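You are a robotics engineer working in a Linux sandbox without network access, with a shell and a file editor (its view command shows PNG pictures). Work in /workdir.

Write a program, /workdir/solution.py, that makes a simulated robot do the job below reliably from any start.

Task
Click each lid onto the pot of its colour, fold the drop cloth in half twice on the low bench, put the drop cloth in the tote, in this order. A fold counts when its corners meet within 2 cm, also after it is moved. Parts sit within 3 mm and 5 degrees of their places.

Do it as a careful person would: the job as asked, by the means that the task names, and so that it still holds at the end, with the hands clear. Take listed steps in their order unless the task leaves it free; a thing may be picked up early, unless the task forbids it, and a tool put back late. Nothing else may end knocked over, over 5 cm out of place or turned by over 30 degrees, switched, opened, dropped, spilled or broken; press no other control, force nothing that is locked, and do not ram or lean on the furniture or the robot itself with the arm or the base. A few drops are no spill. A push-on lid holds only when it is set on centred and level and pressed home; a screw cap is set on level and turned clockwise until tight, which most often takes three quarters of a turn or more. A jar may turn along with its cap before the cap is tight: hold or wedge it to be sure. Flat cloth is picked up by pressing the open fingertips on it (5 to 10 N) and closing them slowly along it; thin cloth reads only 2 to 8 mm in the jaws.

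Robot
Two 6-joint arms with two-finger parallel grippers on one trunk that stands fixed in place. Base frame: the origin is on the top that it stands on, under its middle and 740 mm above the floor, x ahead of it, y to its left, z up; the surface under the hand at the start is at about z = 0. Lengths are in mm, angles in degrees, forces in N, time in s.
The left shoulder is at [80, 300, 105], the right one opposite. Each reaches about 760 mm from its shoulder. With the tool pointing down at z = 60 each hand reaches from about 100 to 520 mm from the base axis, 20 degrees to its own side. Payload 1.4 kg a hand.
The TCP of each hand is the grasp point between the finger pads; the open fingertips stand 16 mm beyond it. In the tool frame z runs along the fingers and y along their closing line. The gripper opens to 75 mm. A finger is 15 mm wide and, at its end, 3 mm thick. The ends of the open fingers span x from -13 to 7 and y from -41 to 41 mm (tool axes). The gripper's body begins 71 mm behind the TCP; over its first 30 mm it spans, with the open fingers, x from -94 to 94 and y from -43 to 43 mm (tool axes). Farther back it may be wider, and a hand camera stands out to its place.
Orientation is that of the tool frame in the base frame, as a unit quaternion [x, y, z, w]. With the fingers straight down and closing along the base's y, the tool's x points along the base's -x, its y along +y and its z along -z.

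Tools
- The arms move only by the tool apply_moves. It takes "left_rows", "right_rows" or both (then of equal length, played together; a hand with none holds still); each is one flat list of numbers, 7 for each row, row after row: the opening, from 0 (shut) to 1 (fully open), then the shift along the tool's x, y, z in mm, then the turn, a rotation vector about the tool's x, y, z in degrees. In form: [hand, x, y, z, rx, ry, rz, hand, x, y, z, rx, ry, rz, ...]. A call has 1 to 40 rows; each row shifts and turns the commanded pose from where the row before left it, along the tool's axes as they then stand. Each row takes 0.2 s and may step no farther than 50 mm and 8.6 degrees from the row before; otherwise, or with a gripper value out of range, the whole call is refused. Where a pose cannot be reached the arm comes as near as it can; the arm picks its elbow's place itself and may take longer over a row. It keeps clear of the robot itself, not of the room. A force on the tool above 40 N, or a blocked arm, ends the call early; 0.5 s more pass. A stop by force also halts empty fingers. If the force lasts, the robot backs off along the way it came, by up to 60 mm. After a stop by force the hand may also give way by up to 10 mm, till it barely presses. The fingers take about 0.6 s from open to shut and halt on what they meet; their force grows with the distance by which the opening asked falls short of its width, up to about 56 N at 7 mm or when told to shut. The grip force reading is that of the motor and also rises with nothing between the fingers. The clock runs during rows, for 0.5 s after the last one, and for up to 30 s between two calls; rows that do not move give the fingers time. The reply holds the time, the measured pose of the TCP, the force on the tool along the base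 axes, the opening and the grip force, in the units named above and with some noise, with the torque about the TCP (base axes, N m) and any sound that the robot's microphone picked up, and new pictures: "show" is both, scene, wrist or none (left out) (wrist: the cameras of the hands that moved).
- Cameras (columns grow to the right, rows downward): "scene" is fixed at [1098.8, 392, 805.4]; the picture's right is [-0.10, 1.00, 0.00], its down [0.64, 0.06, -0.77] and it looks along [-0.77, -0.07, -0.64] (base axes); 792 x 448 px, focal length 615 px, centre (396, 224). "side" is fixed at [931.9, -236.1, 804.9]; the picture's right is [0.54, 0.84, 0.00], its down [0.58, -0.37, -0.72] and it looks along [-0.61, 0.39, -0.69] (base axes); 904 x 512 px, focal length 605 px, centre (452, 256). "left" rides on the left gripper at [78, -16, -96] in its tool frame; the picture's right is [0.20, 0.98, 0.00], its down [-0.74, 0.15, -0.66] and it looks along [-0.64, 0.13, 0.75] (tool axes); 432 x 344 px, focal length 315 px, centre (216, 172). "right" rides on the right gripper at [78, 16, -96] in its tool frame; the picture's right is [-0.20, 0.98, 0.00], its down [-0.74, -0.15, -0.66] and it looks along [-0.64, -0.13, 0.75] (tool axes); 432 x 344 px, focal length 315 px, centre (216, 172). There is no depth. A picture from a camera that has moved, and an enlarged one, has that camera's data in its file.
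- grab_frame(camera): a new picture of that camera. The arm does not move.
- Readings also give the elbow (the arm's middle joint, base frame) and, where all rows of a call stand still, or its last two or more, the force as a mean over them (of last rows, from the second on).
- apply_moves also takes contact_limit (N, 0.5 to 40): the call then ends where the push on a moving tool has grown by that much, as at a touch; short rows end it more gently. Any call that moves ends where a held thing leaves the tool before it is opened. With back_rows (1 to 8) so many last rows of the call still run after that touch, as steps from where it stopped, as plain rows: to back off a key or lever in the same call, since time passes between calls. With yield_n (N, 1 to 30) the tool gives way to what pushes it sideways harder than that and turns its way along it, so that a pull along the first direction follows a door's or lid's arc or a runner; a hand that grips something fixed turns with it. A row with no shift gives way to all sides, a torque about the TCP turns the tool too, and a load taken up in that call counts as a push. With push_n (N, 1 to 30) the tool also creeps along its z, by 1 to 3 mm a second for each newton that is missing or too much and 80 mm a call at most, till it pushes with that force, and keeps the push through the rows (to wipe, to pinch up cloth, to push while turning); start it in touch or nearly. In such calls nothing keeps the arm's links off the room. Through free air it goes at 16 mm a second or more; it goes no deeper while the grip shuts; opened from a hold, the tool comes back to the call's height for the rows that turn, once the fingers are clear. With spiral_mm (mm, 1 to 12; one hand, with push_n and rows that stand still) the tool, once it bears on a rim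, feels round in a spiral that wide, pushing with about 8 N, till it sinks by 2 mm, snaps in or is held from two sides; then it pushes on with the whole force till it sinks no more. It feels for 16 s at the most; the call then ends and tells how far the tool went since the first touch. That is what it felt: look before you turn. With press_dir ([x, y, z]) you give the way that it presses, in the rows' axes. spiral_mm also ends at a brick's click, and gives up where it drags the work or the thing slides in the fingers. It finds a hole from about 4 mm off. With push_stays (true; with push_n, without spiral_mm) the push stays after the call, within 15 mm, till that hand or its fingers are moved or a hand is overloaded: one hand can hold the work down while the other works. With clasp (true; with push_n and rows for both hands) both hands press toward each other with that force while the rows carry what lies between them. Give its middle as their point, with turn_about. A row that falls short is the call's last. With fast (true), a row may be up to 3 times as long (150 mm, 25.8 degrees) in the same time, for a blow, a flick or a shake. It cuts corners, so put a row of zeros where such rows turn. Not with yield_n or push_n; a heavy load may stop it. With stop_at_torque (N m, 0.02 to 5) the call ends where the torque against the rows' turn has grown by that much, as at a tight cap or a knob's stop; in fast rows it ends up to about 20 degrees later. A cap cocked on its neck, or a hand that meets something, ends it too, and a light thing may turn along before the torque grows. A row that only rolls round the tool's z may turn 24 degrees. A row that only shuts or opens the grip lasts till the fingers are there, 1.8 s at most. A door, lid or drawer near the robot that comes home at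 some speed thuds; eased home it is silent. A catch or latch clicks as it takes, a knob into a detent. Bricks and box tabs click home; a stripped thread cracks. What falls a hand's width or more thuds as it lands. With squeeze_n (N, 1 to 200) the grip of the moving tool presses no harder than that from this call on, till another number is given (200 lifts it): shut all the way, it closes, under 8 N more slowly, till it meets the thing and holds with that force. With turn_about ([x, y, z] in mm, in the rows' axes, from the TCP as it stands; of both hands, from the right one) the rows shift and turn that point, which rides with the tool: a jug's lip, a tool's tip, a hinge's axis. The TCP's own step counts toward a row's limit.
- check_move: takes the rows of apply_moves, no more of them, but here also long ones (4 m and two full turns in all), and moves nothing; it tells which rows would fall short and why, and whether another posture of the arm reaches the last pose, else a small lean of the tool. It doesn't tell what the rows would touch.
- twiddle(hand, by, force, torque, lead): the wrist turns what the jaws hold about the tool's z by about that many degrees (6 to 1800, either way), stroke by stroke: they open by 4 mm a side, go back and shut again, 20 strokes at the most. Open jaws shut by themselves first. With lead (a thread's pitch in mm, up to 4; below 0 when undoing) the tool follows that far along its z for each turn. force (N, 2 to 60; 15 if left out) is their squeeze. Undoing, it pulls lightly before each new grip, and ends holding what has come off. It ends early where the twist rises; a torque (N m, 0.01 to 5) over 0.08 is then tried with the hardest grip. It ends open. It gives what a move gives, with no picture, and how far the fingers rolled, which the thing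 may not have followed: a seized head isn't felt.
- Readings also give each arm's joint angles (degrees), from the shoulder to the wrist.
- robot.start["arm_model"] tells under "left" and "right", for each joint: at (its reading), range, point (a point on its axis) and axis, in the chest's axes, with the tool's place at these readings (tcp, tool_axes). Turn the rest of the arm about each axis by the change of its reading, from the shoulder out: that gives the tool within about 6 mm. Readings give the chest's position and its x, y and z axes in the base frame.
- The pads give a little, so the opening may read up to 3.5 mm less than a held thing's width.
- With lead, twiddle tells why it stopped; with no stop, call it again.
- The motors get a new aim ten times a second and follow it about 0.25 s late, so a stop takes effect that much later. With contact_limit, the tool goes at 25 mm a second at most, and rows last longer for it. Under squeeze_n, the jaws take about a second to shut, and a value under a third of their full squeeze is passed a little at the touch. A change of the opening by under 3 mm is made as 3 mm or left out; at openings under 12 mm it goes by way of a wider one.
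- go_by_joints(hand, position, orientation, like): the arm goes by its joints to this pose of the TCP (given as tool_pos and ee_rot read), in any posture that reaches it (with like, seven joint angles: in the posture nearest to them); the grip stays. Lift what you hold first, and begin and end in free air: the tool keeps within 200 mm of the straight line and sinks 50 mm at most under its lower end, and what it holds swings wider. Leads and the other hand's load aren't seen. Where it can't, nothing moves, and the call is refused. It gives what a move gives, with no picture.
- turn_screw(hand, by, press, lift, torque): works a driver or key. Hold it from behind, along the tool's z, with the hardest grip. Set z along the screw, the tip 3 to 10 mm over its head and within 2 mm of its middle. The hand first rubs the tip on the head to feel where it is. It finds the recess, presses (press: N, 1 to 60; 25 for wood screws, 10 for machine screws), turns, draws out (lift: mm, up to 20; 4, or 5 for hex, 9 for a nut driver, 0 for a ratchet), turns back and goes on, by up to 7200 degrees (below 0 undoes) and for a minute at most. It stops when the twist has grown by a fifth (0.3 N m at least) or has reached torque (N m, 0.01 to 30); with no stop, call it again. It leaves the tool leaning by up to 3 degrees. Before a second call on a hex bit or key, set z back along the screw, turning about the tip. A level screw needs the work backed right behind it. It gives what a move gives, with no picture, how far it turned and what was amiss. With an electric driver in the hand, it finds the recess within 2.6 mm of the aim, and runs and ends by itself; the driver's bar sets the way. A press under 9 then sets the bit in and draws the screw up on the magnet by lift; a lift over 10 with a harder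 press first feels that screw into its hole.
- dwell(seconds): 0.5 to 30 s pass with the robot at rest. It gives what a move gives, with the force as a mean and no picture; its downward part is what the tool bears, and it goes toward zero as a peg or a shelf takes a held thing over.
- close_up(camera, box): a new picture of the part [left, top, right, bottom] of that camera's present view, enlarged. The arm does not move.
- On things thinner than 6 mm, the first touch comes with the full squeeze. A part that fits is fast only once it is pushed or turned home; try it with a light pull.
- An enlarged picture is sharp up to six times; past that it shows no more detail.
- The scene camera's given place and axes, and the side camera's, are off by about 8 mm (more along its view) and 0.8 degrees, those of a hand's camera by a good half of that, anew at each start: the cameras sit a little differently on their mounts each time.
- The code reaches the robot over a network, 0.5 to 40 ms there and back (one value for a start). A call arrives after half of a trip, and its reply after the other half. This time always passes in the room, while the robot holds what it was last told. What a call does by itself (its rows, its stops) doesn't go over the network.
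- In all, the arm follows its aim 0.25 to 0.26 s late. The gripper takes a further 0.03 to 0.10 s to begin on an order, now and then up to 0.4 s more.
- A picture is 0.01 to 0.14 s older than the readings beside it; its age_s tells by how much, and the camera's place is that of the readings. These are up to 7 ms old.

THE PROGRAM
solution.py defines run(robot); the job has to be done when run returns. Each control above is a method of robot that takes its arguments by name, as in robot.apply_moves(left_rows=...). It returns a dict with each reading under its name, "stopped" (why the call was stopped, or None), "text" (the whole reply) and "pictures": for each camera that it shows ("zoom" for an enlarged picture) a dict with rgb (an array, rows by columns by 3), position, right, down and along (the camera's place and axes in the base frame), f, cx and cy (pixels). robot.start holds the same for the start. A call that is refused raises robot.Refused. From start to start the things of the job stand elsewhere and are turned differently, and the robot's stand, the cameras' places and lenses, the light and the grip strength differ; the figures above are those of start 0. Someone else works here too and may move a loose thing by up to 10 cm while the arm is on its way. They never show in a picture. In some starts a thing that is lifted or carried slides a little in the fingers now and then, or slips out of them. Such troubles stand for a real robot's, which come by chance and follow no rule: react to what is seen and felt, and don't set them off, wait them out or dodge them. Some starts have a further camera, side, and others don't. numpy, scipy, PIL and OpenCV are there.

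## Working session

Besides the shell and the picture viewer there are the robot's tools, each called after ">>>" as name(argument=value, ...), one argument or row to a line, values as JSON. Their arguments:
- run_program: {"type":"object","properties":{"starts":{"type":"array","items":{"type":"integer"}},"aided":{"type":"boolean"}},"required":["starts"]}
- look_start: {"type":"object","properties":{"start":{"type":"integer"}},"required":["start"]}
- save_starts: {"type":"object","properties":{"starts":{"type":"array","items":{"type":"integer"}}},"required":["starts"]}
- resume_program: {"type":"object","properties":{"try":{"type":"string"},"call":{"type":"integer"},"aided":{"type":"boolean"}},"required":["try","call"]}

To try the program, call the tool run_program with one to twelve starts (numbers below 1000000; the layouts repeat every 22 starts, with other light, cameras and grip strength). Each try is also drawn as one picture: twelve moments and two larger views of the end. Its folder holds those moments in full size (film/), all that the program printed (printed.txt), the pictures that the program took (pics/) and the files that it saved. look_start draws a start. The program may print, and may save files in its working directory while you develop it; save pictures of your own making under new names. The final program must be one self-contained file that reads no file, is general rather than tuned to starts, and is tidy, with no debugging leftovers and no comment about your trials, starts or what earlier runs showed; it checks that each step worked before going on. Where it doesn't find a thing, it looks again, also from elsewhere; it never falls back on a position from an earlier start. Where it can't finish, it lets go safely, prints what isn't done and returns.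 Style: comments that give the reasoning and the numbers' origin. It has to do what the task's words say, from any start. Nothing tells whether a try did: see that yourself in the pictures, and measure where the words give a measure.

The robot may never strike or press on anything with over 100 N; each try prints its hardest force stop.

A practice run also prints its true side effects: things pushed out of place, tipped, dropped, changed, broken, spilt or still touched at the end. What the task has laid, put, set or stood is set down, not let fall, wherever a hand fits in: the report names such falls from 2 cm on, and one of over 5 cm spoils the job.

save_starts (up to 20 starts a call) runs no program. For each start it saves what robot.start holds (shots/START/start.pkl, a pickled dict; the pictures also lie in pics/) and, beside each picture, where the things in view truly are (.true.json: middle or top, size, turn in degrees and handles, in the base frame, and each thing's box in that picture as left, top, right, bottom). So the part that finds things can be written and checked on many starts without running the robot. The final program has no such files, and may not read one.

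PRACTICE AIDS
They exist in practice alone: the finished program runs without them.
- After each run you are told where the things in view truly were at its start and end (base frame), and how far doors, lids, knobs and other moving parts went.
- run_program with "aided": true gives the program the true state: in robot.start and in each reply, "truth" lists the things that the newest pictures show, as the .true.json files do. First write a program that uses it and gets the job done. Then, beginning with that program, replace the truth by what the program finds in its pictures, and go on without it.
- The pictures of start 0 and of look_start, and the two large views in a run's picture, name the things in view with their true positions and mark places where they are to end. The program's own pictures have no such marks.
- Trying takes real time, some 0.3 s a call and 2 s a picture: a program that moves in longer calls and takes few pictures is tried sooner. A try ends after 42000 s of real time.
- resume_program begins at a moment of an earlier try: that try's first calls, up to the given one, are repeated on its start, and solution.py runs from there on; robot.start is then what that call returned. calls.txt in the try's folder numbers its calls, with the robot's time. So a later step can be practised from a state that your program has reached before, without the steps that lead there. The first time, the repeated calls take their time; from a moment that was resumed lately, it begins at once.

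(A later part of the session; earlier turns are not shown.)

View /workdir/view/a.png

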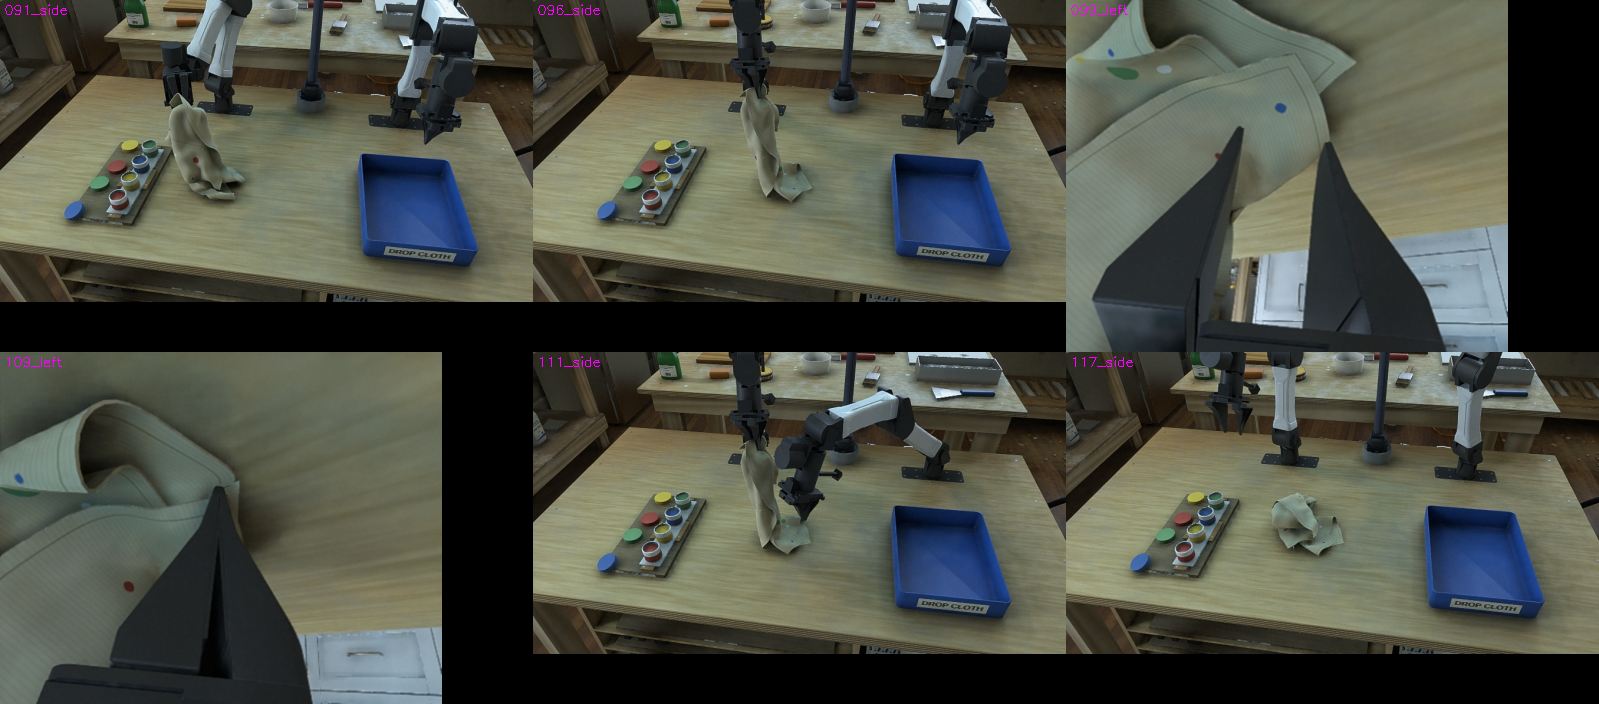

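```bash
cd /workdir && sh mk.sh <<'EOF'
def main(robot):
    m=load(robot,'026_start14',Hands);r,l=m.right,m.left
    c=cloth(m,'start');tipc=c[0];d=unit((r.tip-tipc)*[1,1,0])
    pinch_at(m,l,at_height(tipc+42*d,1),60)
    m.carry({l:[l.tip+60*UP]},None,100);c=peek(m,'up');m.hand_shot(l)
    if c[:2,2].max()<20: return
    m.set_jaws({r:40},2);m.carry({r:[r.tip+[-60,-170,0]]},None,200)
    p=V(380,-60,640)
    m.carry({l:[p]},None,220,3);c=both(m,'hanging');print(l.tip,l.squeeze-l.empty)
    lay_tail(m,l,V(380,-130,0),V(0,1,0),640-c[:,2].min());c=both(m,'tail')
    save(m)
EOF
```

```text
(no output)
```

>>> resume_program(
  try="026_start14",
  call=73,
  aided=true,
)

```text
start 14: the program ran to its end; ended at 171 s after 21 calls; force stops 0; side effects: drop cloth is still touched; picture: runs/027_start14/film.png
truly, at the start (base frame, mm): pot lid middle [505.0, -539.0, 19.0], turned 90.0 degrees; pot lid middle [606.0, -557.0, 17.0], turned -102.0 degrees; pot lid middle [336.0, -526.0, 19.0], turned 15.0 degrees; pot lid middle [433.0, -523.0, 19.0], turned -173.0 degrees; drop cloth middle [376.0, -151.0, 23.0], its own corners [[318.0, -49.0, 7.0], [354.0, -150.0, 1.0], [272.0, -235.0, 1.0], [443.0, -167.0, 43.0]], 15% lying open; low bench top [300.0, -120.0, 0.0], turned 90.0 degrees; tote top [470.0, 280.0, 4.0], turned 91.0 degrees; tote middle [470.0, 280.0, 30.0], turned 91.0 degrees; paint pot board middle [465.0, -485.0, 9.0], turned 90.0 degrees; paint pot strip middle [465.0, -449.0, 33.0], turned 90.0 degrees
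truly, at the end (base frame, mm): pot lid middle [505.0, -539.0, 19.0], turned 90.0 degrees; pot lid middle [606.0, -557.0, 17.0], turned -102.0 degrees; pot lid middle [336.0, -526.0, 19.0], turned 15.0 degrees; pot lid middle [433.0, -523.0, 19.0], turned -173.0 degrees; drop cloth middle [383.0, -50.0, 143.0], its own corners [[369.0, 29.0, 331.0], [373.0, 23.0, 347.0], [381.0, -142.0, 1.0], [388.0, -116.0, 1.0]], 19% lying open; low bench top [300.0, -120.0, 0.0], turned 90.0 degrees; tote top [470.0, 280.0, 4.0], turned 91.0 degrees; paint pot strip middle [465.0, -449.0, 33.0], turned 90.0 degrees; paint pot board middle [465.0, -485.0, 9.0], turned 90.0 degrees; tote middle [470.0, 280.0, 30.0], turned 91.0 degrees
start t=136 [[437, -55, 6], [420, -78, 3], [295, -177, 81], [424, -238, 270]] sides [ 28.8 177.5 236.8 321.5] open 0.13 top 294.0
pinch left [421.1 -93.9   1. ] cost 2.5 lean 25 closing 43
  squeeze -23.6 3.4
up t=157 [[412, -82, 61], [420, -92, 73], [301, -173, 78], [424, -237, 267]] sides [ 17.5 144.  234.4 258.1] open 0.12 top 292.0
hanging t=166 [[378, -66, 618], [370, -57, 631], [323, -62, 209], [377, -69, 212]] sides [ 17.7 424.6  54.5 406. ] open 0.08 top 659.0
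[386.5 -63.5 627.6] -22.499999999999996
tail t=171 [[369, 29, 331], [373, 23, 347], [381, -142, 1], [388, -116, 1]] sides [ 17.5 383.4  26.9 361. ] open 0.19 top 362.0
```

```bash
cd /workdir && cat runs/027_start14/notes.txt; cat > dev/gr.py <<'EOF'
import sys,glob,pickle,numpy as np
np.set_printoptions(precision=1,suppress=True,linewidth=200)
f=open(glob.glob('/workdir/runs/'+sys.argv[1]+'*')[0]+'/replies.pkl','rb');a,z,h=int(sys.argv[2]),int(sys.argv[3]),sys.argv[4]
n=0
while True:
    try: name,k,r=pickle.load(f)
    except EOFError: break
    if a<=n<=z and h+'_opening' in r:
        rows=np.array(k.get(h+'_rows',[])).reshape(-1,7)
        g=rows[:,0]*75
        print(n,name,'t',r['clock'],'asked',g if len(g)<14 and len(set(g))>1 else g[-1:] ,len(g),'open',r[h+'_opening'],'F',r[h+'_gripper_force'],'z',r[h+'_tool_pos'][2],r[h+'_force'],r['stopped'])
    n+=1
EOF
python3 dev/gr.py 027 0 30 left; python3 dev/gr.py 024 0 30 right;  python3 dev/gr.py 023_start14 50 56 left
```

```text
6: pressed [-1.  -1.9 -3.6] [-0.7, 1.8, 8.4] level -0.47
8: shut [ 0.8 -8.2 -1.1] 3.40 22.10
0 start t 136.2 asked [] 0 open 0.0 F 44.5 z 195.7 [0.5, -0.4, -0.3] None
1 apply_moves t 137.6 asked [30. 60.] 2 open 60.0 F 0.1 z 195.7 [0.1, 0.4, -0.5] None
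2 apply_moves t 140.3 asked [60.] 11 open 60.0 F 0.0 z 73.4 [-3.2, 3.1, -1.0] None
3 apply_moves t 141.1 asked [60.] 1 open 60.0 F 0.1 z 73.9 [-3.7, 3.0, -1.3] None
4 apply_moves t 143.0 asked [60.] 7 open 60.0 F 0.0 z 35.9 [-0.6, -0.1, 1.2] None
5 apply_moves t 144.6 asked [60.] 5 open 60.0 F 0.1 z 32.5 [-1.0, 0.7, 1.3] None
6 apply_moves t 145.7 asked [60.] 3 open 60.0 F 0.1 z 26.1 [-0.7, 1.8, 8.4] None
7 apply_moves t 154.1 asked [52. 44. 36. 28. 20. 12.  0.  0.  0.] 9 open 3.4 F 21.7 z 26.2 [-2.9, -0.5, 7.7] None
8 apply_moves t 155.0 asked [0.] 2 open 3.4 F 22.1 z 28.9 [0.1, -0.1, 1.6] None
9 apply_moves t 155.8 asked [0.] 1 open 3.4 F 21.2 z 29.0 [-0.8, -1.2, 2.6] None
10 apply_moves t 157.3 asked [0.] 5 open 3.4 F 21.9 z 86.9 [-3.9, 3.9, -2.1] None
12 apply_moves t 158.2 asked [0.] 1 open 3.4 F 21.5 z 85.8 [-3.0, 2.6, -0.8] None
13 apply_moves t 159.3 asked [] 0 open 3.4 F 21.7 z 85.7 [-2.6, 3.9, -0.8] None
14 apply_moves t 161.3 asked [] 0 open 3.4 F 21.2 z 85.7 [-2.5, 4.0, -0.8] None
15 apply_moves t 165.7 asked [0.] 19 open 3.4 F 22.3 z 643.8 [-0.5, 0.6, -3.7] None
18 apply_moves t 168.2 asked [0.] 9 open 3.4 F 22.0 z 459.5 [0.6, 1.7, -1.1] None
19 apply_moves t 171.4 asked [0.] 13 open 3.4 F 21.6 z 361.1 [1.8, -1.0, 0.3] None
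0 start t 97.6 asked [] 0 open 0.0 F 44.8 z 240.7 [-0.4, -1.1, 0.9] None
1 apply_moves t 99.0 asked [30. 60.] 2 open 60.0 F 0.0 z 240.7 [-0.5, -0.2, 0.5] None
2 apply_moves t 103.2 asked [60.] 18 open 60.0 F 0.1 z 78.9 [-2.6, -1.4, -1.0] None
3 apply_moves t 103.9 asked [60.] 1 open 60.0 F 0.1 z 79.2 [-1.8, -1.2, -0.9] None
4 apply_moves t 105.9 asked [60.] 7 open 60.0 F 0.1 z 43.5 [0.5, -0.5, 1.4] None
5 apply_moves t 107.2 asked [60.] 4 open 60.0 F 0.0 z 39.8 [-1.9, -1.8, 1.8] None
6 apply_moves t 108.8 asked [60.] 5 open 60.0 F 0.4 z 35.7 [-1.9, -1.0, 4.3] None
7 apply_moves t 109.9 asked [60.] 3 open 60.0 F 0.2 z 30.6 [-0.5, -2.0, 7.4] None
8 apply_moves t 112.8 asked [54. 48. 42. 36. 30. 24. 18. 12.  6.  0.] 10 open 16.2 F 2.8 z 31.3 [-0.2, -0.3, 4.7] stopped in row 7 (right hand): the held thing left the tool; the commanded pose is now the measured one
9 go_by_joints t 114.0 asked [] 0 open 16.3 F 1.7 z 31.8 [-0.3, 0.2, 3.8] None
10 apply_moves t 115.0 asked [0.] 2 open 8.2 F 7.6 z 31.3 [-0.1, -1.4, 4.4] None
11 apply_moves t 115.7 asked [0.] 1 open 8.2 F 7.7 z 31.3 [-1.2, -0.9, 4.6] None
12 apply_moves t 121.1 asked [0.] 24 open 3.8 F 49.2 z 635.2 [0.2, 0.2, 1.7] None
15 apply_moves t 127.4 asked [0.] 28 open 3.8 F 49.2 z 196.3 [0.0, 0.7, 0.5] None
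50 apply_moves t 96.6 asked [] 0 open 0.0 F 44.1 z 196.1 [2.5, -0.2, 0.9] None
51 apply_moves t 97.6 asked [] 0 open 0.0 F 44.4 z 196.1 [2.5, 0.6, 0.8] None
```

```bash
cd /workdir && sh mk.sh <<'EOF'
def main(robot):
    t=[robot.start['clock']]
    def go(label,ws,shift=0.0,**k):
        rows=[]
        for i,w in enumerate(ws): rows+=[w/75,shift*(1 if i%2 else -1),0,0,0,0,0]
        r=robot.apply_moves(left_rows=rows,**k)
        print('%-28s'%label,ws,'dt %.1f'%(r['clock']-t[0]),r['left_opening'],r['left_gripper_force'],r['stopped']);t[0]=r['clock']
    go('open',[60]);go('direct',[0]);go('again',[0])
    go('open',[60]);go('steps pure',[52,44,36,28,20,12,0,0,0]);go('again',[0]);go('again moving',[0,0],1.0);go('squeeze 200',[0,0],0,squeeze_n=200)
    for s in (0.1,0.3,0.6,1.1):
        go('open',[60]);go('steps moving %.1f'%s,[52,44,36,28,20,12,0,0,0],s)
    go('open',[60]);go('fine steps moving',[56,52,48,44,40,36,32,28,24,20,16,12,8,4,0,0,0],1.1)
    go('open',[60]);go('three pure',[40,20,0])
    go('open',[60]);go('squeeze 5',[0],0,squeeze_n=5);go('more',[0,0]);go('squeeze 200',[0],0,squeeze_n=200)
    go('open',[60]);go('squeeze 30',[0],0,squeeze_n=30);go('more',[0,0]);go('squeeze 200',[0],0,squeeze_n=200)
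EOF
```

```text
(no output)
```

>>> resume_program(
  try="026_start14",
  call=73,
  aided=true,
)

```text
start 14: the program ran to its end; ended at 182 s after 28 calls; force stops 0; side effects: drop cloth is still touched; picture: runs/028_start14/film.png
truly, at the start (base frame, mm): pot lid middle [505.0, -539.0, 19.0], turned 90.0 degrees; pot lid middle [606.0, -557.0, 17.0], turned -102.0 degrees; pot lid middle [336.0, -526.0, 19.0], turned 15.0 degrees; pot lid middle [433.0, -523.0, 19.0], turned -173.0 degrees; drop cloth middle [376.0, -151.0, 23.0], its own corners [[318.0, -49.0, 7.0], [354.0, -150.0, 1.0], [272.0, -235.0, 1.0], [443.0, -167.0, 43.0]], 15% lying open; low bench top [300.0, -120.0, 0.0], turned 90.0 degrees; tote top [470.0, 280.0, 4.0], turned 91.0 degrees; tote middle [470.0, 280.0, 30.0], turned 91.0 degrees; paint pot board middle [465.0, -485.0, 9.0], turned 90.0 degrees; paint pot strip middle [465.0, -449.0, 33.0], turned 90.0 degrees
truly, at the end (base frame, mm): pot lid middle [505.0, -539.0, 19.0], turned 90.0 degrees; pot lid middle [606.0, -557.0, 17.0], turned -102.0 degrees; pot lid middle [336.0, -526.0, 19.0], turned 15.0 degrees; pot lid middle [433.0, -523.0, 19.0], turned -173.0 degrees; drop cloth middle [401.0, -184.0, 133.0], its own corners [[437.0, -55.0, 6.0], [420.0, -78.0, 3.0], [293.0, -179.0, 81.0], [423.0, -240.0, 269.0]], 14% lying open; low bench top [300.0, -120.0, 0.0], turned 90.0 degrees; tote top [470.0, 280.0, 4.0], turned 91.0 degrees; tote middle [470.0, 280.0, 30.0], turned 91.0 degrees; paint pot strip middle [465.0, -449.0, 33.0], turned 90.0 degrees; paint pot board middle [465.0, -485.0, 9.0], turned 90.0 degrees
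open                         [60] dt 1.1 60.1 0.1 None
direct                       [0] dt 1.2 0.0 40.9 None
again                        [0] dt 0.7 0.0 41.6 None
open                         [60] dt 1.2 59.8 0.0 None
steps pure                   [52, 44, 36, 28, 20, 12, 0, 0, 0] dt 3.7 0.0 44.2 None
again                        [0] dt 0.8 0.0 44.0 None
again moving                 [0, 0] dt 0.9 0.0 44.4 None
squeeze 200                  [0, 0] dt 1.0 0.0 44.5 None
open                         [60] dt 1.1 59.7 0.1 None
steps moving 0.1             [52, 44, 36, 28, 20, 12, 0, 0, 0] dt 2.5 0.0 44.7 None
open                         [60] dt 1.2 59.8 0.0 None
steps moving 0.3             [52, 44, 36, 28, 20, 12, 0, 0, 0] dt 2.7 0.0 44.8 None
open                         [60] dt 1.2 59.8 0.0 None
steps moving 0.6             [52, 44, 36, 28, 20, 12, 0, 0, 0] dt 2.7 0.0 44.4 None
open                         [60] dt 1.2 59.7 0.0 None
steps moving 1.1             [52, 44, 36, 28, 20, 12, 0, 0, 0] dt 2.3 0.0 39.9 None
open                         [60] dt 1.2 60.0 0.0 None
fine steps moving            [56, 52, 48, 44, 40, 36, 32, 28, 24, 20, 16, 12, 8, 4, 0, 0, 0] dt 3.9 0.0 40.9 None
open                         [60] dt 1.1 59.5 0.1 None
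three pure                   [40, 20, 0] dt 1.4 0.0 44.4 None
open                         [60] dt 1.1 59.7 0.1 None
squeeze 5                    [0] dt 4.2 0.0 0.0 None
more                         [0, 0] dt 0.9 0.0 0.0 None
squeeze 200                  [0] dt 0.8 0.0 0.0 None
open                         [60] dt 1.1 59.5 0.1 None
squeeze 30                   [0] dt 2.8 0.0 39.3 None
more                         [0, 0] dt 0.9 0.0 39.7 None
squeeze 200                  [0] dt 0.8 0.0 39.5 None
```

```bash
cd /workdir/dev; python3 pics.py 027 'left|side' 3; python3 gr.py 018 0 99 left | tail -12;  python3 gr.py 019 0 99 left | tail -12;
```

```text
7
88 apply_moves t 118.2 asked [] 0 open 75.0 F 0.1 z 176.9 [-0.9, 1.0, -0.9] None
89 apply_moves t 118.9 asked [] 0 open 75.0 F 0.1 z 176.9 [-0.2, 1.9, -0.5] None
90 apply_moves t 122.7 asked [] 0 open 75.0 F 0.1 z 176.9 [-0.3, 0.7, 0.7] None
91 apply_moves t 123.4 asked [] 0 open 75.0 F 0.0 z 176.9 [-0.2, 1.2, 0.4] None
92 apply_moves t 124.8 asked [] 0 open 75.0 F 0.0 z 176.9 [-0.1, 0.3, 0.0] None
93 apply_moves t 125.5 asked [] 0 open 75.0 F 0.0 z 176.9 [-0.2, 2.2, -0.1] None
94 apply_moves t 126.8 asked [] 0 open 75.0 F 0.1 z 176.9 [-0.1, 1.6, 0.7] None
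95 apply_moves t 128.2 asked [] 0 open 75.0 F 0.0 z 176.9 [0.6, 1.2, -0.3] None
96 apply_moves t 129.5 asked [] 0 open 75.0 F 0.0 z 176.7 [0.4, -0.1, -1.2] None
97 apply_moves t 130.8 asked [] 0 open 75.0 F 0.2 z 176.7 [0.0, 1.2, 0.5] None
98 apply_moves t 131.5 asked [] 0 open 75.0 F 0.1 z 176.7 [0.5, 2.0, -0.4] None
99 apply_moves t 133.3 asked [] 0 open 75.0 F 0.0 z 176.6 [-0.5, 1.5, -1.6] None
88 apply_moves t 124.1 asked [] 0 open 75.0 F 0.1 z 203.3 [-1.8, -0.6, -0.8] None
89 apply_moves t 124.8 asked [] 0 open 75.0 F 0.2 z 203.3 [-1.2, -1.2, -0.5] None
90 apply_moves t 126.2 asked [] 0 open 75.0 F 0.0 z 203.3 [-0.8, -1.1, -0.3] None
91 apply_moves t 128.3 asked [] 0 open 75.0 F 0.1 z 203.3 [-1.0, -0.5, -0.3] None
92 apply_moves t 129.0 asked [] 0 open 75.0 F 0.1 z 203.3 [-1.0, -0.6, -0.9] None
93 apply_moves t 130.6 asked [] 0 open 75.0 F 0.1 z 203.3 [-0.9, -0.1, -1.3] None
94 apply_moves t 131.3 asked [] 0 open 75.0 F 0.0 z 203.3 [-1.8, -0.2, 0.6] None
95 apply_moves t 132.5 asked [] 0 open 75.0 F 0.0 z 203.3 [-1.1, 0.7, -0.3] None
96 apply_moves t 133.8 asked [] 0 open 75.0 F 0.1 z 203.2 [-0.9, -0.8, 0.1] None
97 apply_moves t 135.1 asked [] 0 open 75.0 F 0.0 z 203.2 [-1.4, -0.3, -0.4] None
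98 apply_moves t 136.5 asked [] 0 open 75.0 F 0.1 z 203.2 [-0.3, 1.0, -0.8] None
99 apply_moves t 137.8 asked [] 0 open 75.0 F 0.0 z 203.2 [-1.0, -0.3, -0.9] None
```

View /workdir/view/a.png

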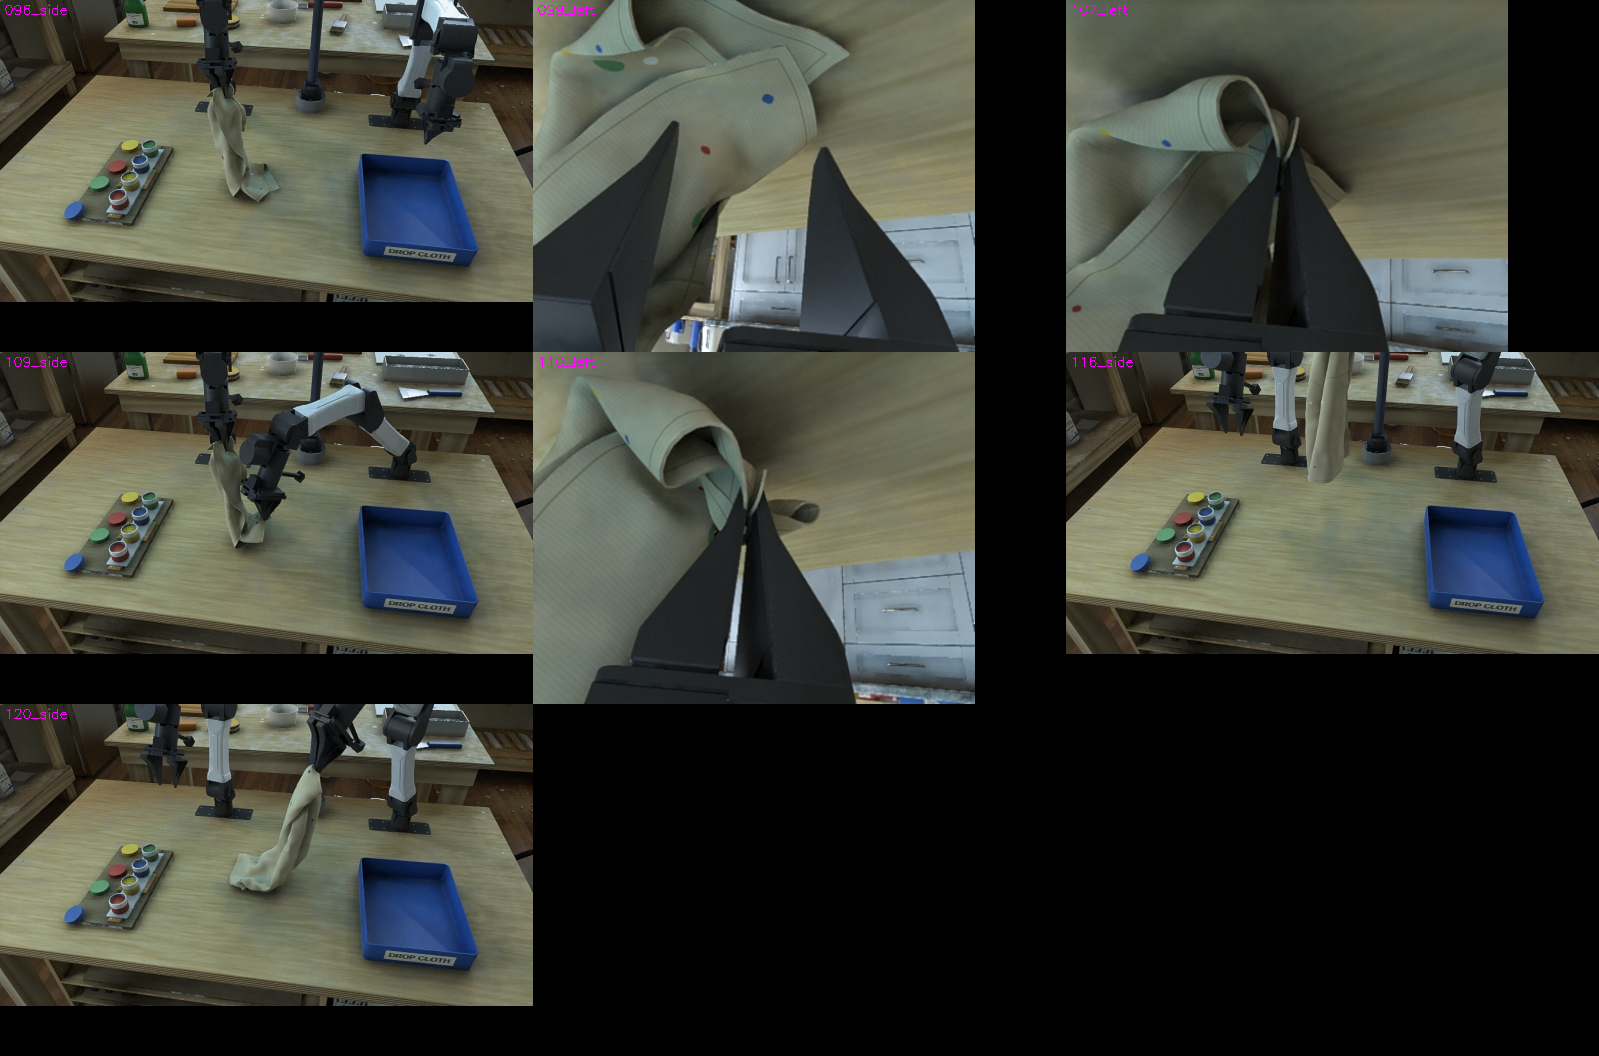

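```bash
cd /workdir && python3 - <<'EOF'
from sub import *
sub('f_hands.py',"np.eye(6)[5]) * 0.05 * DEG","np.eye(6)[5]) * 0.3 * DEG")
EOF
sh mk.sh <<'EOF'
def main(robot):
    m=load(robot,'023_start0',Hands);r,l=m.right,m.left
    c=both(m,'start');mid=V(383,276,0)
    d=unit((mid-c[2])*[1,1,0]);pinch_at(m,r,at_height(c[2]+24*d,1),56,heading(d)+np.pi/2)
    m.carry({r:[r.tip+[-20,-90,90]]},None,100);c=both(m,'up')
    if c[2,2]<40: return
    mid=np.array([t for t in m.robot.truth if t['name']=='drop cloth'][0]['centre'])
    d=unit((mid-c[3])*[1,1,0]);pinch_at(m,l,at_height(c[3]+24*d,1),56,heading(d)+np.pi/2)
    m.carry({l:[l.tip+[0,40,90]]},None,100);c=both(m,'up')
    if c[3,2]<40: return
    m.carry({r:[V(350,140,520)],l:[V(350,420,520)]},None,200,3);c=both(m,'hang');print(r.tip,l.tip)
    save(m)
EOF
```

```text
(no output)
```

>>> resume_program(
  try="023_start0",
  call=44,
  aided=true,
)

```text
start 0: the program ran to its end; ended at 114 s after 29 calls; force stops 0; side effects: drop cloth is still touched; picture: runs/029_start0/film.png
truly, at the start (base frame, mm): pot lid middle [405.0, -89.0, 19.0], turned 90.0 degrees; pot lid middle [483.0, -112.0, 19.0], turned 87.0 degrees; pot lid middle [245.0, -89.0, 19.0], turned 90.0 degrees; pot lid middle [325.0, -89.0, 19.0], turned 90.0 degrees; drop cloth middle [383.0, 276.0, 29.0], its own corners [[292.0, 377.0, 1.0], [366.0, 292.0, 1.0], [316.0, 182.0, 6.0], [492.0, 251.0, 2.0]], 16% lying open; low bench top [200.0, 330.0, 0.0], turned 90.0 degrees; tote top [348.0, 734.0, 4.0], turned 92.0 degrees; paint pot board middle [365.0, -35.0, 9.0], turned 90.0 degrees; paint pot strip middle [365.0, 1.0, 33.0], turned 90.0 degrees
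truly, at the end (base frame, mm): pot lid middle [405.0, -89.0, 19.0], turned 90.0 degrees; pot lid middle [483.0, -112.0, 19.0], turned 87.0 degrees; pot lid middle [245.0, -89.0, 19.0], turned 90.0 degrees; pot lid middle [325.0, -89.0, 19.0], turned 90.0 degrees; drop cloth middle [339.0, 271.0, 310.0], its own corners [[316.0, 421.0, 53.0], [368.0, 106.0, 100.0], [334.0, 136.0, 517.0], [357.0, 404.0, 531.0]], 11% lying open; tote top [348.0, 734.0, 4.0], turned 92.0 degrees
start t=78 [[292, 377, 1], [366, 292, 1], [316, 182, 6], [492, 251, 2]] sides [112.7 120.9 189.1 236.4] open 0.16 top 94.0
pinch right [329.9 201.5   1. ] cost 4.9 lean 35 closing 150
  squeeze 12.9 2.1
up t=93 [[293, 378, 1], [363, 295, 1], [303, 97, 100], [504, 200, 1]] sides [108.6 229.4 246.6 276.1] open 0.2 top 101.0
pinch left [481.8 209.1   1. ] cost 0.3 lean 10 closing 69
  squeeze 13.1 2.1
up t=109 [[293, 378, 1], [363, 295, 1], [303, 95, 100], [498, 234, 96]] sides [108.6 231.1 239.5 267.9] open 0.21 top 109.0
hang t=114 [[316, 421, 52], [367, 106, 100], [334, 136, 517], [357, 404, 531]] sides [322.7 419.4 269.3 481.1] open 0.11 top 542.0
[344.5 141.1 519.6] [346.1 417.4 520. ]
```

```bash
cd /workdir/dev; python3 gr.py 029 0 99 right | sed -n 5,11p; cat ../runs/029*/notes.txt; python3 pics.py 029 'left|right|side' 4 1 999
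```

```text
6 apply_moves t 84.6 asked [56.] 7 open 56.1 F 0.1 z 16.4 [0.7, -0.8, 1.9] None
7 apply_moves t 86.2 asked [56.] 5 open 56.1 F 0.1 z 13.2 [-0.3, -0.4, 2.9] None
8 apply_moves t 87.3 asked [56.] 3 open 55.8 F 0.0 z 11.1 [-0.3, 0.2, 12.8] None
9 apply_moves t 89.4 asked [48. 40. 32. 24. 16.  0.  0.  0.] 8 open 2.1 F 55.8 z 11.1 [-0.4, -1.1, 10.7] None
10 apply_moves t 90.3 asked [0.] 2 open 2.1 F 55.7 z 13.0 [-2.5, -4.7, 2.0] None
11 apply_moves t 91.1 asked [0.] 1 open 2.1 F 56.1 z 13.1 [-1.6, -3.9, 2.3] None
12 apply_moves t 93.4 asked [0.] 9 open 2.1 F 56.3 z 97.9 [2.0, 3.7, 0.7] None
8: pressed [ 1.7 -1.8  1.7] [-0.3, 0.2, 12.8] level -1.01
10: shut [ 7.4 -0.7  3.9] 2.10 55.70
20: pressed [-3.2  0.4 -2.5] [-1.5, 0.2, 7.8] level -0.53
22: shut [-5.5 -6.6 -1.4] 2.10 56.10
9
```

View /workdir/view/a.png

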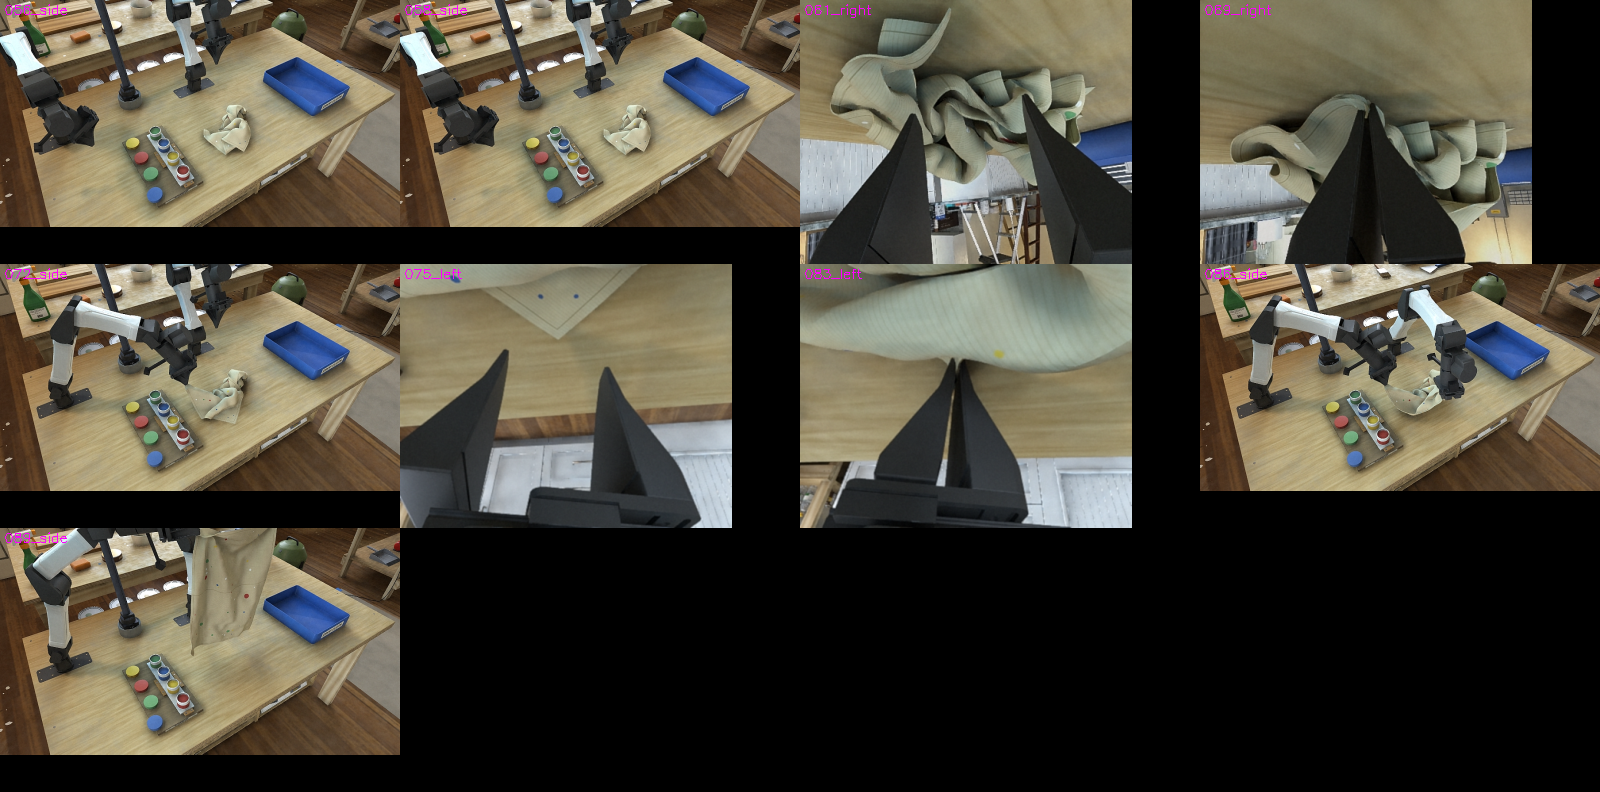

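```bash
cd /workdir && cat truth.py; python3 - <<'EOF'
import json,glob,numpy as np
for s in range(22):
    T={}
    for f in glob.glob(f'/workdir/shots/{s}/pics/*.true.json'):
        for t in json.load(open(f))['things']:
            T.setdefault(t['name'],t)
    b=T['paint pot board'];t=T['tote'];be=T['low bench'];c=T['drop cloth']
    tp=t.get('top') or t['centre']
    print(s,'board',b['centre'][:2],b['yaw'],'tote',tp[:2],t['yaw'],'bench x',be['top'][0]+400,'y',be['top'][1]-740,be['top'][1]+740,'gap y',b['centre'][1]+85,tp[1]-120,tp[1]-120-b['centre'][1]-85,'cloth',c['centre'][:2],c['lies_open'],'side' if glob.glob(f'/workdir/shots/{s}/pics/*side.png') else '')
EOF
sh mk.sh <<'EOF'
def main(robot):
    m=load(robot,'029_start0',Hands);r,l=m.right,m.left
    m.carry({r:[V(480,115,520)],l:[V(480,445,520)]},None,200,3);c=peek(m,'stretch');print(r.tip,l.tip)
    m.carry({r:[V(520,115,420),V(330,115,200),V(160,115,12)],l:[V(520,445,420),V(330,445,200),V(160,445,12)]},{r:tool_axes(80*DEG,0),l:tool_axes(50*DEG,0)},150,3);c=both(m,'laid');print(r.tip,l.tip)
    m.set_jaws({r:50,l:50},3)
    m.carry({r:[r.tip+[0,-30,120]],l:[l.tip+[0,30,120]]},None,150);c=both(m,'free')
    save(m)
EOF
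```

```text
import json,glob
def things(s):
    out=[]
    for c in ('scene','side','left','right'):
        try: d=json.load(open(f'/workdir/shots/{s}/pics/000_{c}.true.json'))
        except FileNotFoundError: continue
        for t in d['things']:
            k={a:b for a,b in t.items() if a!='box'}
            if k not in out: out.append(k)
    return out
0 board [365.0, -35.0] 90.0 tote [348.0, 734.0] 92.0 bench x 600.0 y -410.0 1070.0 gap y 50.0 614.0 564.0 cloth [383.0, 276.0] 0.16 side
1 board [465.0, -485.0] 90.0 tote [486.0, 257.0] 76.0 bench x 700.0 y -860.0 620.0 gap y -400.0 137.0 537.0 cloth [443.0, -222.0] 0.15 side
2 board [465.0, -485.0] 90.0 tote [467.0, 241.0] 88.0 bench x 700.0 y -860.0 620.0 gap y -400.0 121.0 521.0 cloth [401.0, -169.0] 0.16 side
3 board [365.0, -135.0] 90.0 tote [373.0, 594.0] 106.0 bench x 600.0 y -510.0 970.0 gap y -50.0 474.0 524.0 cloth [356.0, 240.0] 0.15 side
4 board [415.0, -135.0] 90.0 tote [398.0, 597.0] 105.0 bench x 650.0 y -510.0 970.0 gap y -50.0 477.0 527.0 cloth [460.0, 177.0] 0.17 side
5 board [465.0, -485.0] 90.0 tote [507.0, 243.0] 88.0 bench x 700.0 y -860.0 620.0 gap y -400.0 123.0 523.0 cloth [438.0, -233.0] 0.15 side
6 board [465.0, -485.0] 90.0 tote [498.0, 195.0] 97.0 bench x 700.0 y -860.0 620.0 gap y -400.0 75.0 475.0 cloth [420.0, -156.0] 0.15 side
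7 board [365.0, -85.0] 90.0 tote [346.0, 700.0] 80.0 bench x 600.0 y -460.0 1020.0 gap y 0.0 580.0 580.0 cloth [302.0, 259.0] 0.21 side
8 board [465.0, -485.0] 90.0 tote [492.0, 191.0] 97.0 bench x 700.0 y -860.0 620.0 gap y -400.0 71.0 471.0 cloth [401.0, -165.0] 0.15 side
9 board [365.0, -35.0] 90.0 tote [365.0, 694.0] 95.0 bench x 600.0 y -410.0 1070.0 gap y 50.0 574.0 524.0 cloth [347.0, 281.0] 0.15 side
10 board [465.0, -485.0] 90.0 tote [480.0, 238.0] 87.0 bench x 700.0 y -860.0 620.0 gap y -400.0 118.0 518.0 cloth [420.0, -204.0] 0.18 side
11 board [415.0, -135.0] 90.0 tote [390.0, 640.0] 82.0 bench x 650.0 y -510.0 970.0 gap y -50.0 520.0 570.0 cloth [388.0, 212.0] 0.14 sideTraceback (most recent call last):
  File "<stdin>", line 7, in <module>
KeyError: 'low bench'
```

>>> resume_program(
  try="029_start0",
  call=73,
  aided=true,
)

```text
start 0: the program ran to its end; ended at 131 s after 9 calls; force stops 0; side effects: none; picture: runs/030_start0/film.png
truly, at the start (base frame, mm): pot lid middle [405.0, -89.0, 19.0], turned 90.0 degrees; pot lid middle [483.0, -112.0, 19.0], turned 87.0 degrees; pot lid middle [245.0, -89.0, 19.0], turned 90.0 degrees; pot lid middle [325.0, -89.0, 19.0], turned 90.0 degrees; drop cloth middle [383.0, 276.0, 29.0], its own corners [[292.0, 377.0, 1.0], [366.0, 292.0, 1.0], [316.0, 182.0, 6.0], [492.0, 251.0, 2.0]], 16% lying open; low bench top [200.0, 330.0, 0.0], turned 90.0 degrees; tote top [348.0, 734.0, 4.0], turned 92.0 degrees; paint pot board middle [365.0, -35.0, 9.0], turned 90.0 degrees; paint pot strip middle [365.0, 1.0, 33.0], turned 90.0 degrees
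truly, at the end (base frame, mm): pot lid middle [405.0, -89.0, 19.0], turned 90.0 degrees; pot lid middle [483.0, -112.0, 19.0], turned 87.0 degrees; pot lid middle [245.0, -89.0, 19.0], turned 90.0 degrees; pot lid middle [325.0, -89.0, 19.0], turned 90.0 degrees; drop cloth middle [330.0, 275.0, 7.0], its own corners [[488.0, 424.0, 1.0], [490.0, 110.0, 1.0], [169.0, 99.0, 21.0], [176.0, 432.0, 13.0]], 67% lying open; low bench top [200.0, 330.0, 0.0], turned 90.0 degrees; tote top [348.0, 734.0, 4.0], turned 92.0 degrees; paint pot strip middle [365.0, 1.0, 33.0], turned 90.0 degrees; paint pot board middle [365.0, -35.0, 9.0], turned 90.0 degrees; tote middle [348.0, 734.0, 30.0], turned 92.0 degrees
stretch t=116 [[434, 413, 43], [445, 90, 89], [459, 125, 503], [498, 413, 519]] sides [326.4 415.7 291.1 480.3] open 0.13 top 530.0
[470.2 131.  507.9] [489.6 432.1 505.7]
laid t=122 [[488, 424, 1], [490, 110, 1], [162, 127, 29], [175, 439, 8]] sides [314.  329.6 313.  313.4] open 0.65 top 36.0
[168.1 136.8  14.8] [154.6 426.2  15.8]
free t=131 [[488, 424, 1], [490, 110, 1], [169, 99, 21], [176, 432, 13]] sides [314.  321.8 333.2 312.3] open 0.67 top 36.0
```

View /workdir/runs/030_start0/film.png

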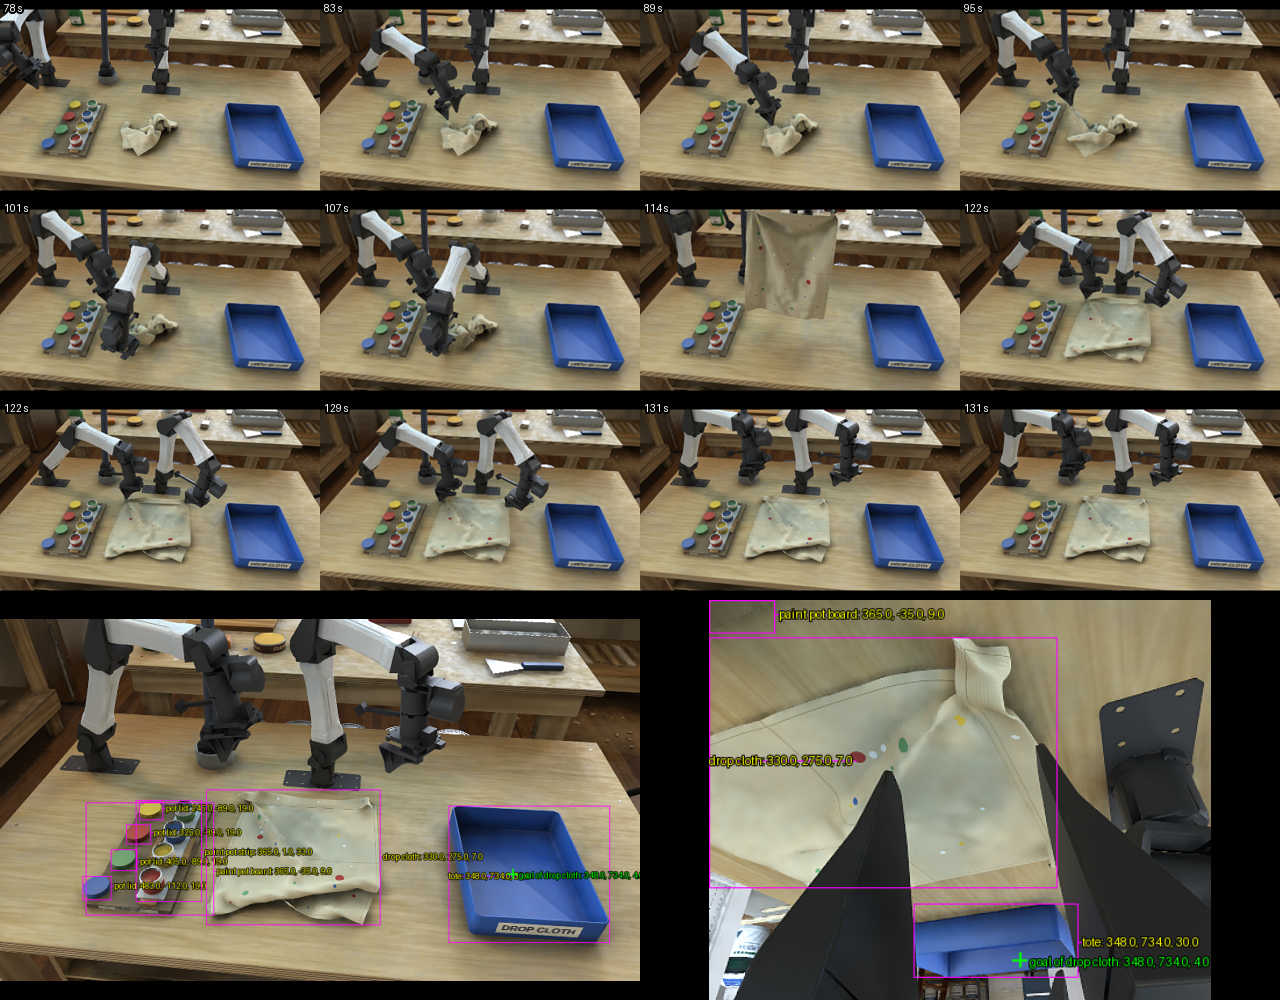

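```bash
cd /workdir && python3 - <<'EOF'
import json,glob,numpy as np
from truth import things
for s in range(12,40):
    T={}
    for t in things(s): T.setdefault(t['name'],t)
    b=T['paint pot board'];t=T.get('tote');c=T['drop cloth']
    if not t: print(s,'no tote');continue
    tp=t.get('top') or t['centre']
    print(s,b['centre'][:2],'tote',tp[:2],t['yaw'],'gap',tp[1]-120-b['centre'][1]-85,'cloth',c['centre'][:2],'side' if glob.glob(f'/workdir/shots/{s}/pics/*side.png') else 'NO SIDE')
EOF
```

```text
12 [415.0, -135.0] tote [399.0, 645.0] 72.0 gap 575.0 cloth [375.0, 181.0] side
13 [415.0, -85.0] tote [460.0, 671.0] 97.0 gap 551.0 cloth [388.0, 228.0] side
14 [465.0, -485.0] tote [470.0, 280.0] 91.0 gap 560.0 cloth [376.0, -151.0] side
15 [365.0, -35.0] tote [416.0, 680.0] 79.0 gap 510.0 cloth [413.0, 250.0] side
16 [415.0, -185.0] tote [407.0, 605.0] 104.0 gap 585.0 cloth [376.0, 156.0] side
17 [365.0, -85.0] tote [380.0, 607.0] 80.0 gap 487.0 cloth [365.0, 275.0] side
18 [365.0, -85.0] tote [326.0, 707.0] 87.0 gap 587.0 cloth [343.0, 194.0] side
19 [365.0, -185.0] tote [400.0, 551.0] 109.0 gap 531.0 cloth [352.0, 167.0] side
20 [465.0, -485.0] tote [460.0, 272.0] 88.0 gap 552.0 cloth [386.0, -160.0] side
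21 [365.0, -35.0] tote [347.0, 678.0] 86.0 gap 508.0 cloth [410.0, 323.0] side
22 [365.0, -35.0] tote [348.0, 734.0] 92.0 gap 564.0 cloth [383.0, 276.0] side
23 [465.0, -485.0] tote [486.0, 257.0] 76.0 gap 537.0 cloth [443.0, -222.0] side
24 [465.0, -485.0] tote [467.0, 241.0] 88.0 gap 521.0 cloth [401.0, -169.0] side
25 [365.0, -135.0] tote [373.0, 594.0] 106.0 gap 524.0 cloth [356.0, 240.0] side
26 [415.0, -135.0] tote [398.0, 597.0] 105.0 gap 527.0 cloth [460.0, 177.0] side
27 [465.0, -485.0] tote [507.0, 243.0] 88.0 gap 523.0 cloth [438.0, -233.0] side
28 [465.0, -485.0] tote [498.0, 195.0] 97.0 gap 475.0 cloth [420.0, -156.0] side
29 [365.0, -85.0] tote [346.0, 700.0] 80.0 gap 580.0 cloth [302.0, 259.0] side
30 [465.0, -485.0] tote [492.0, 191.0] 97.0 gap 471.0 cloth [401.0, -165.0] side
31 [365.0, -35.0] tote [365.0, 694.0] 95.0 gap 524.0 cloth [347.0, 281.0] side
32 [465.0, -485.0] tote [480.0, 238.0] 87.0 gap 518.0 cloth [420.0, -204.0] side
33 [415.0, -135.0] tote [390.0, 640.0] 82.0 gap 570.0 cloth [388.0, 212.0] side
34 [415.0, -135.0] tote [399.0, 645.0] 72.0 gap 575.0 cloth [375.0, 181.0] side
35 [415.0, -85.0] tote [460.0, 671.0] 97.0 gap 551.0 cloth [388.0, 228.0] side
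36 [465.0, -485.0] tote [470.0, 280.0] 91.0 gap 560.0 cloth [376.0, -151.0] side
37 [365.0, -35.0] tote [416.0, 680.0] 79.0 gap 510.0 cloth [413.0, 250.0] side
38 [415.0, -185.0] tote [407.0, 605.0] 104.0 gap 585.0 cloth [376.0, 156.0] side
39 [365.0, -85.0] tote [380.0, 607.0] 80.0 gap 487.0 cloth [365.0, 275.0] side
```

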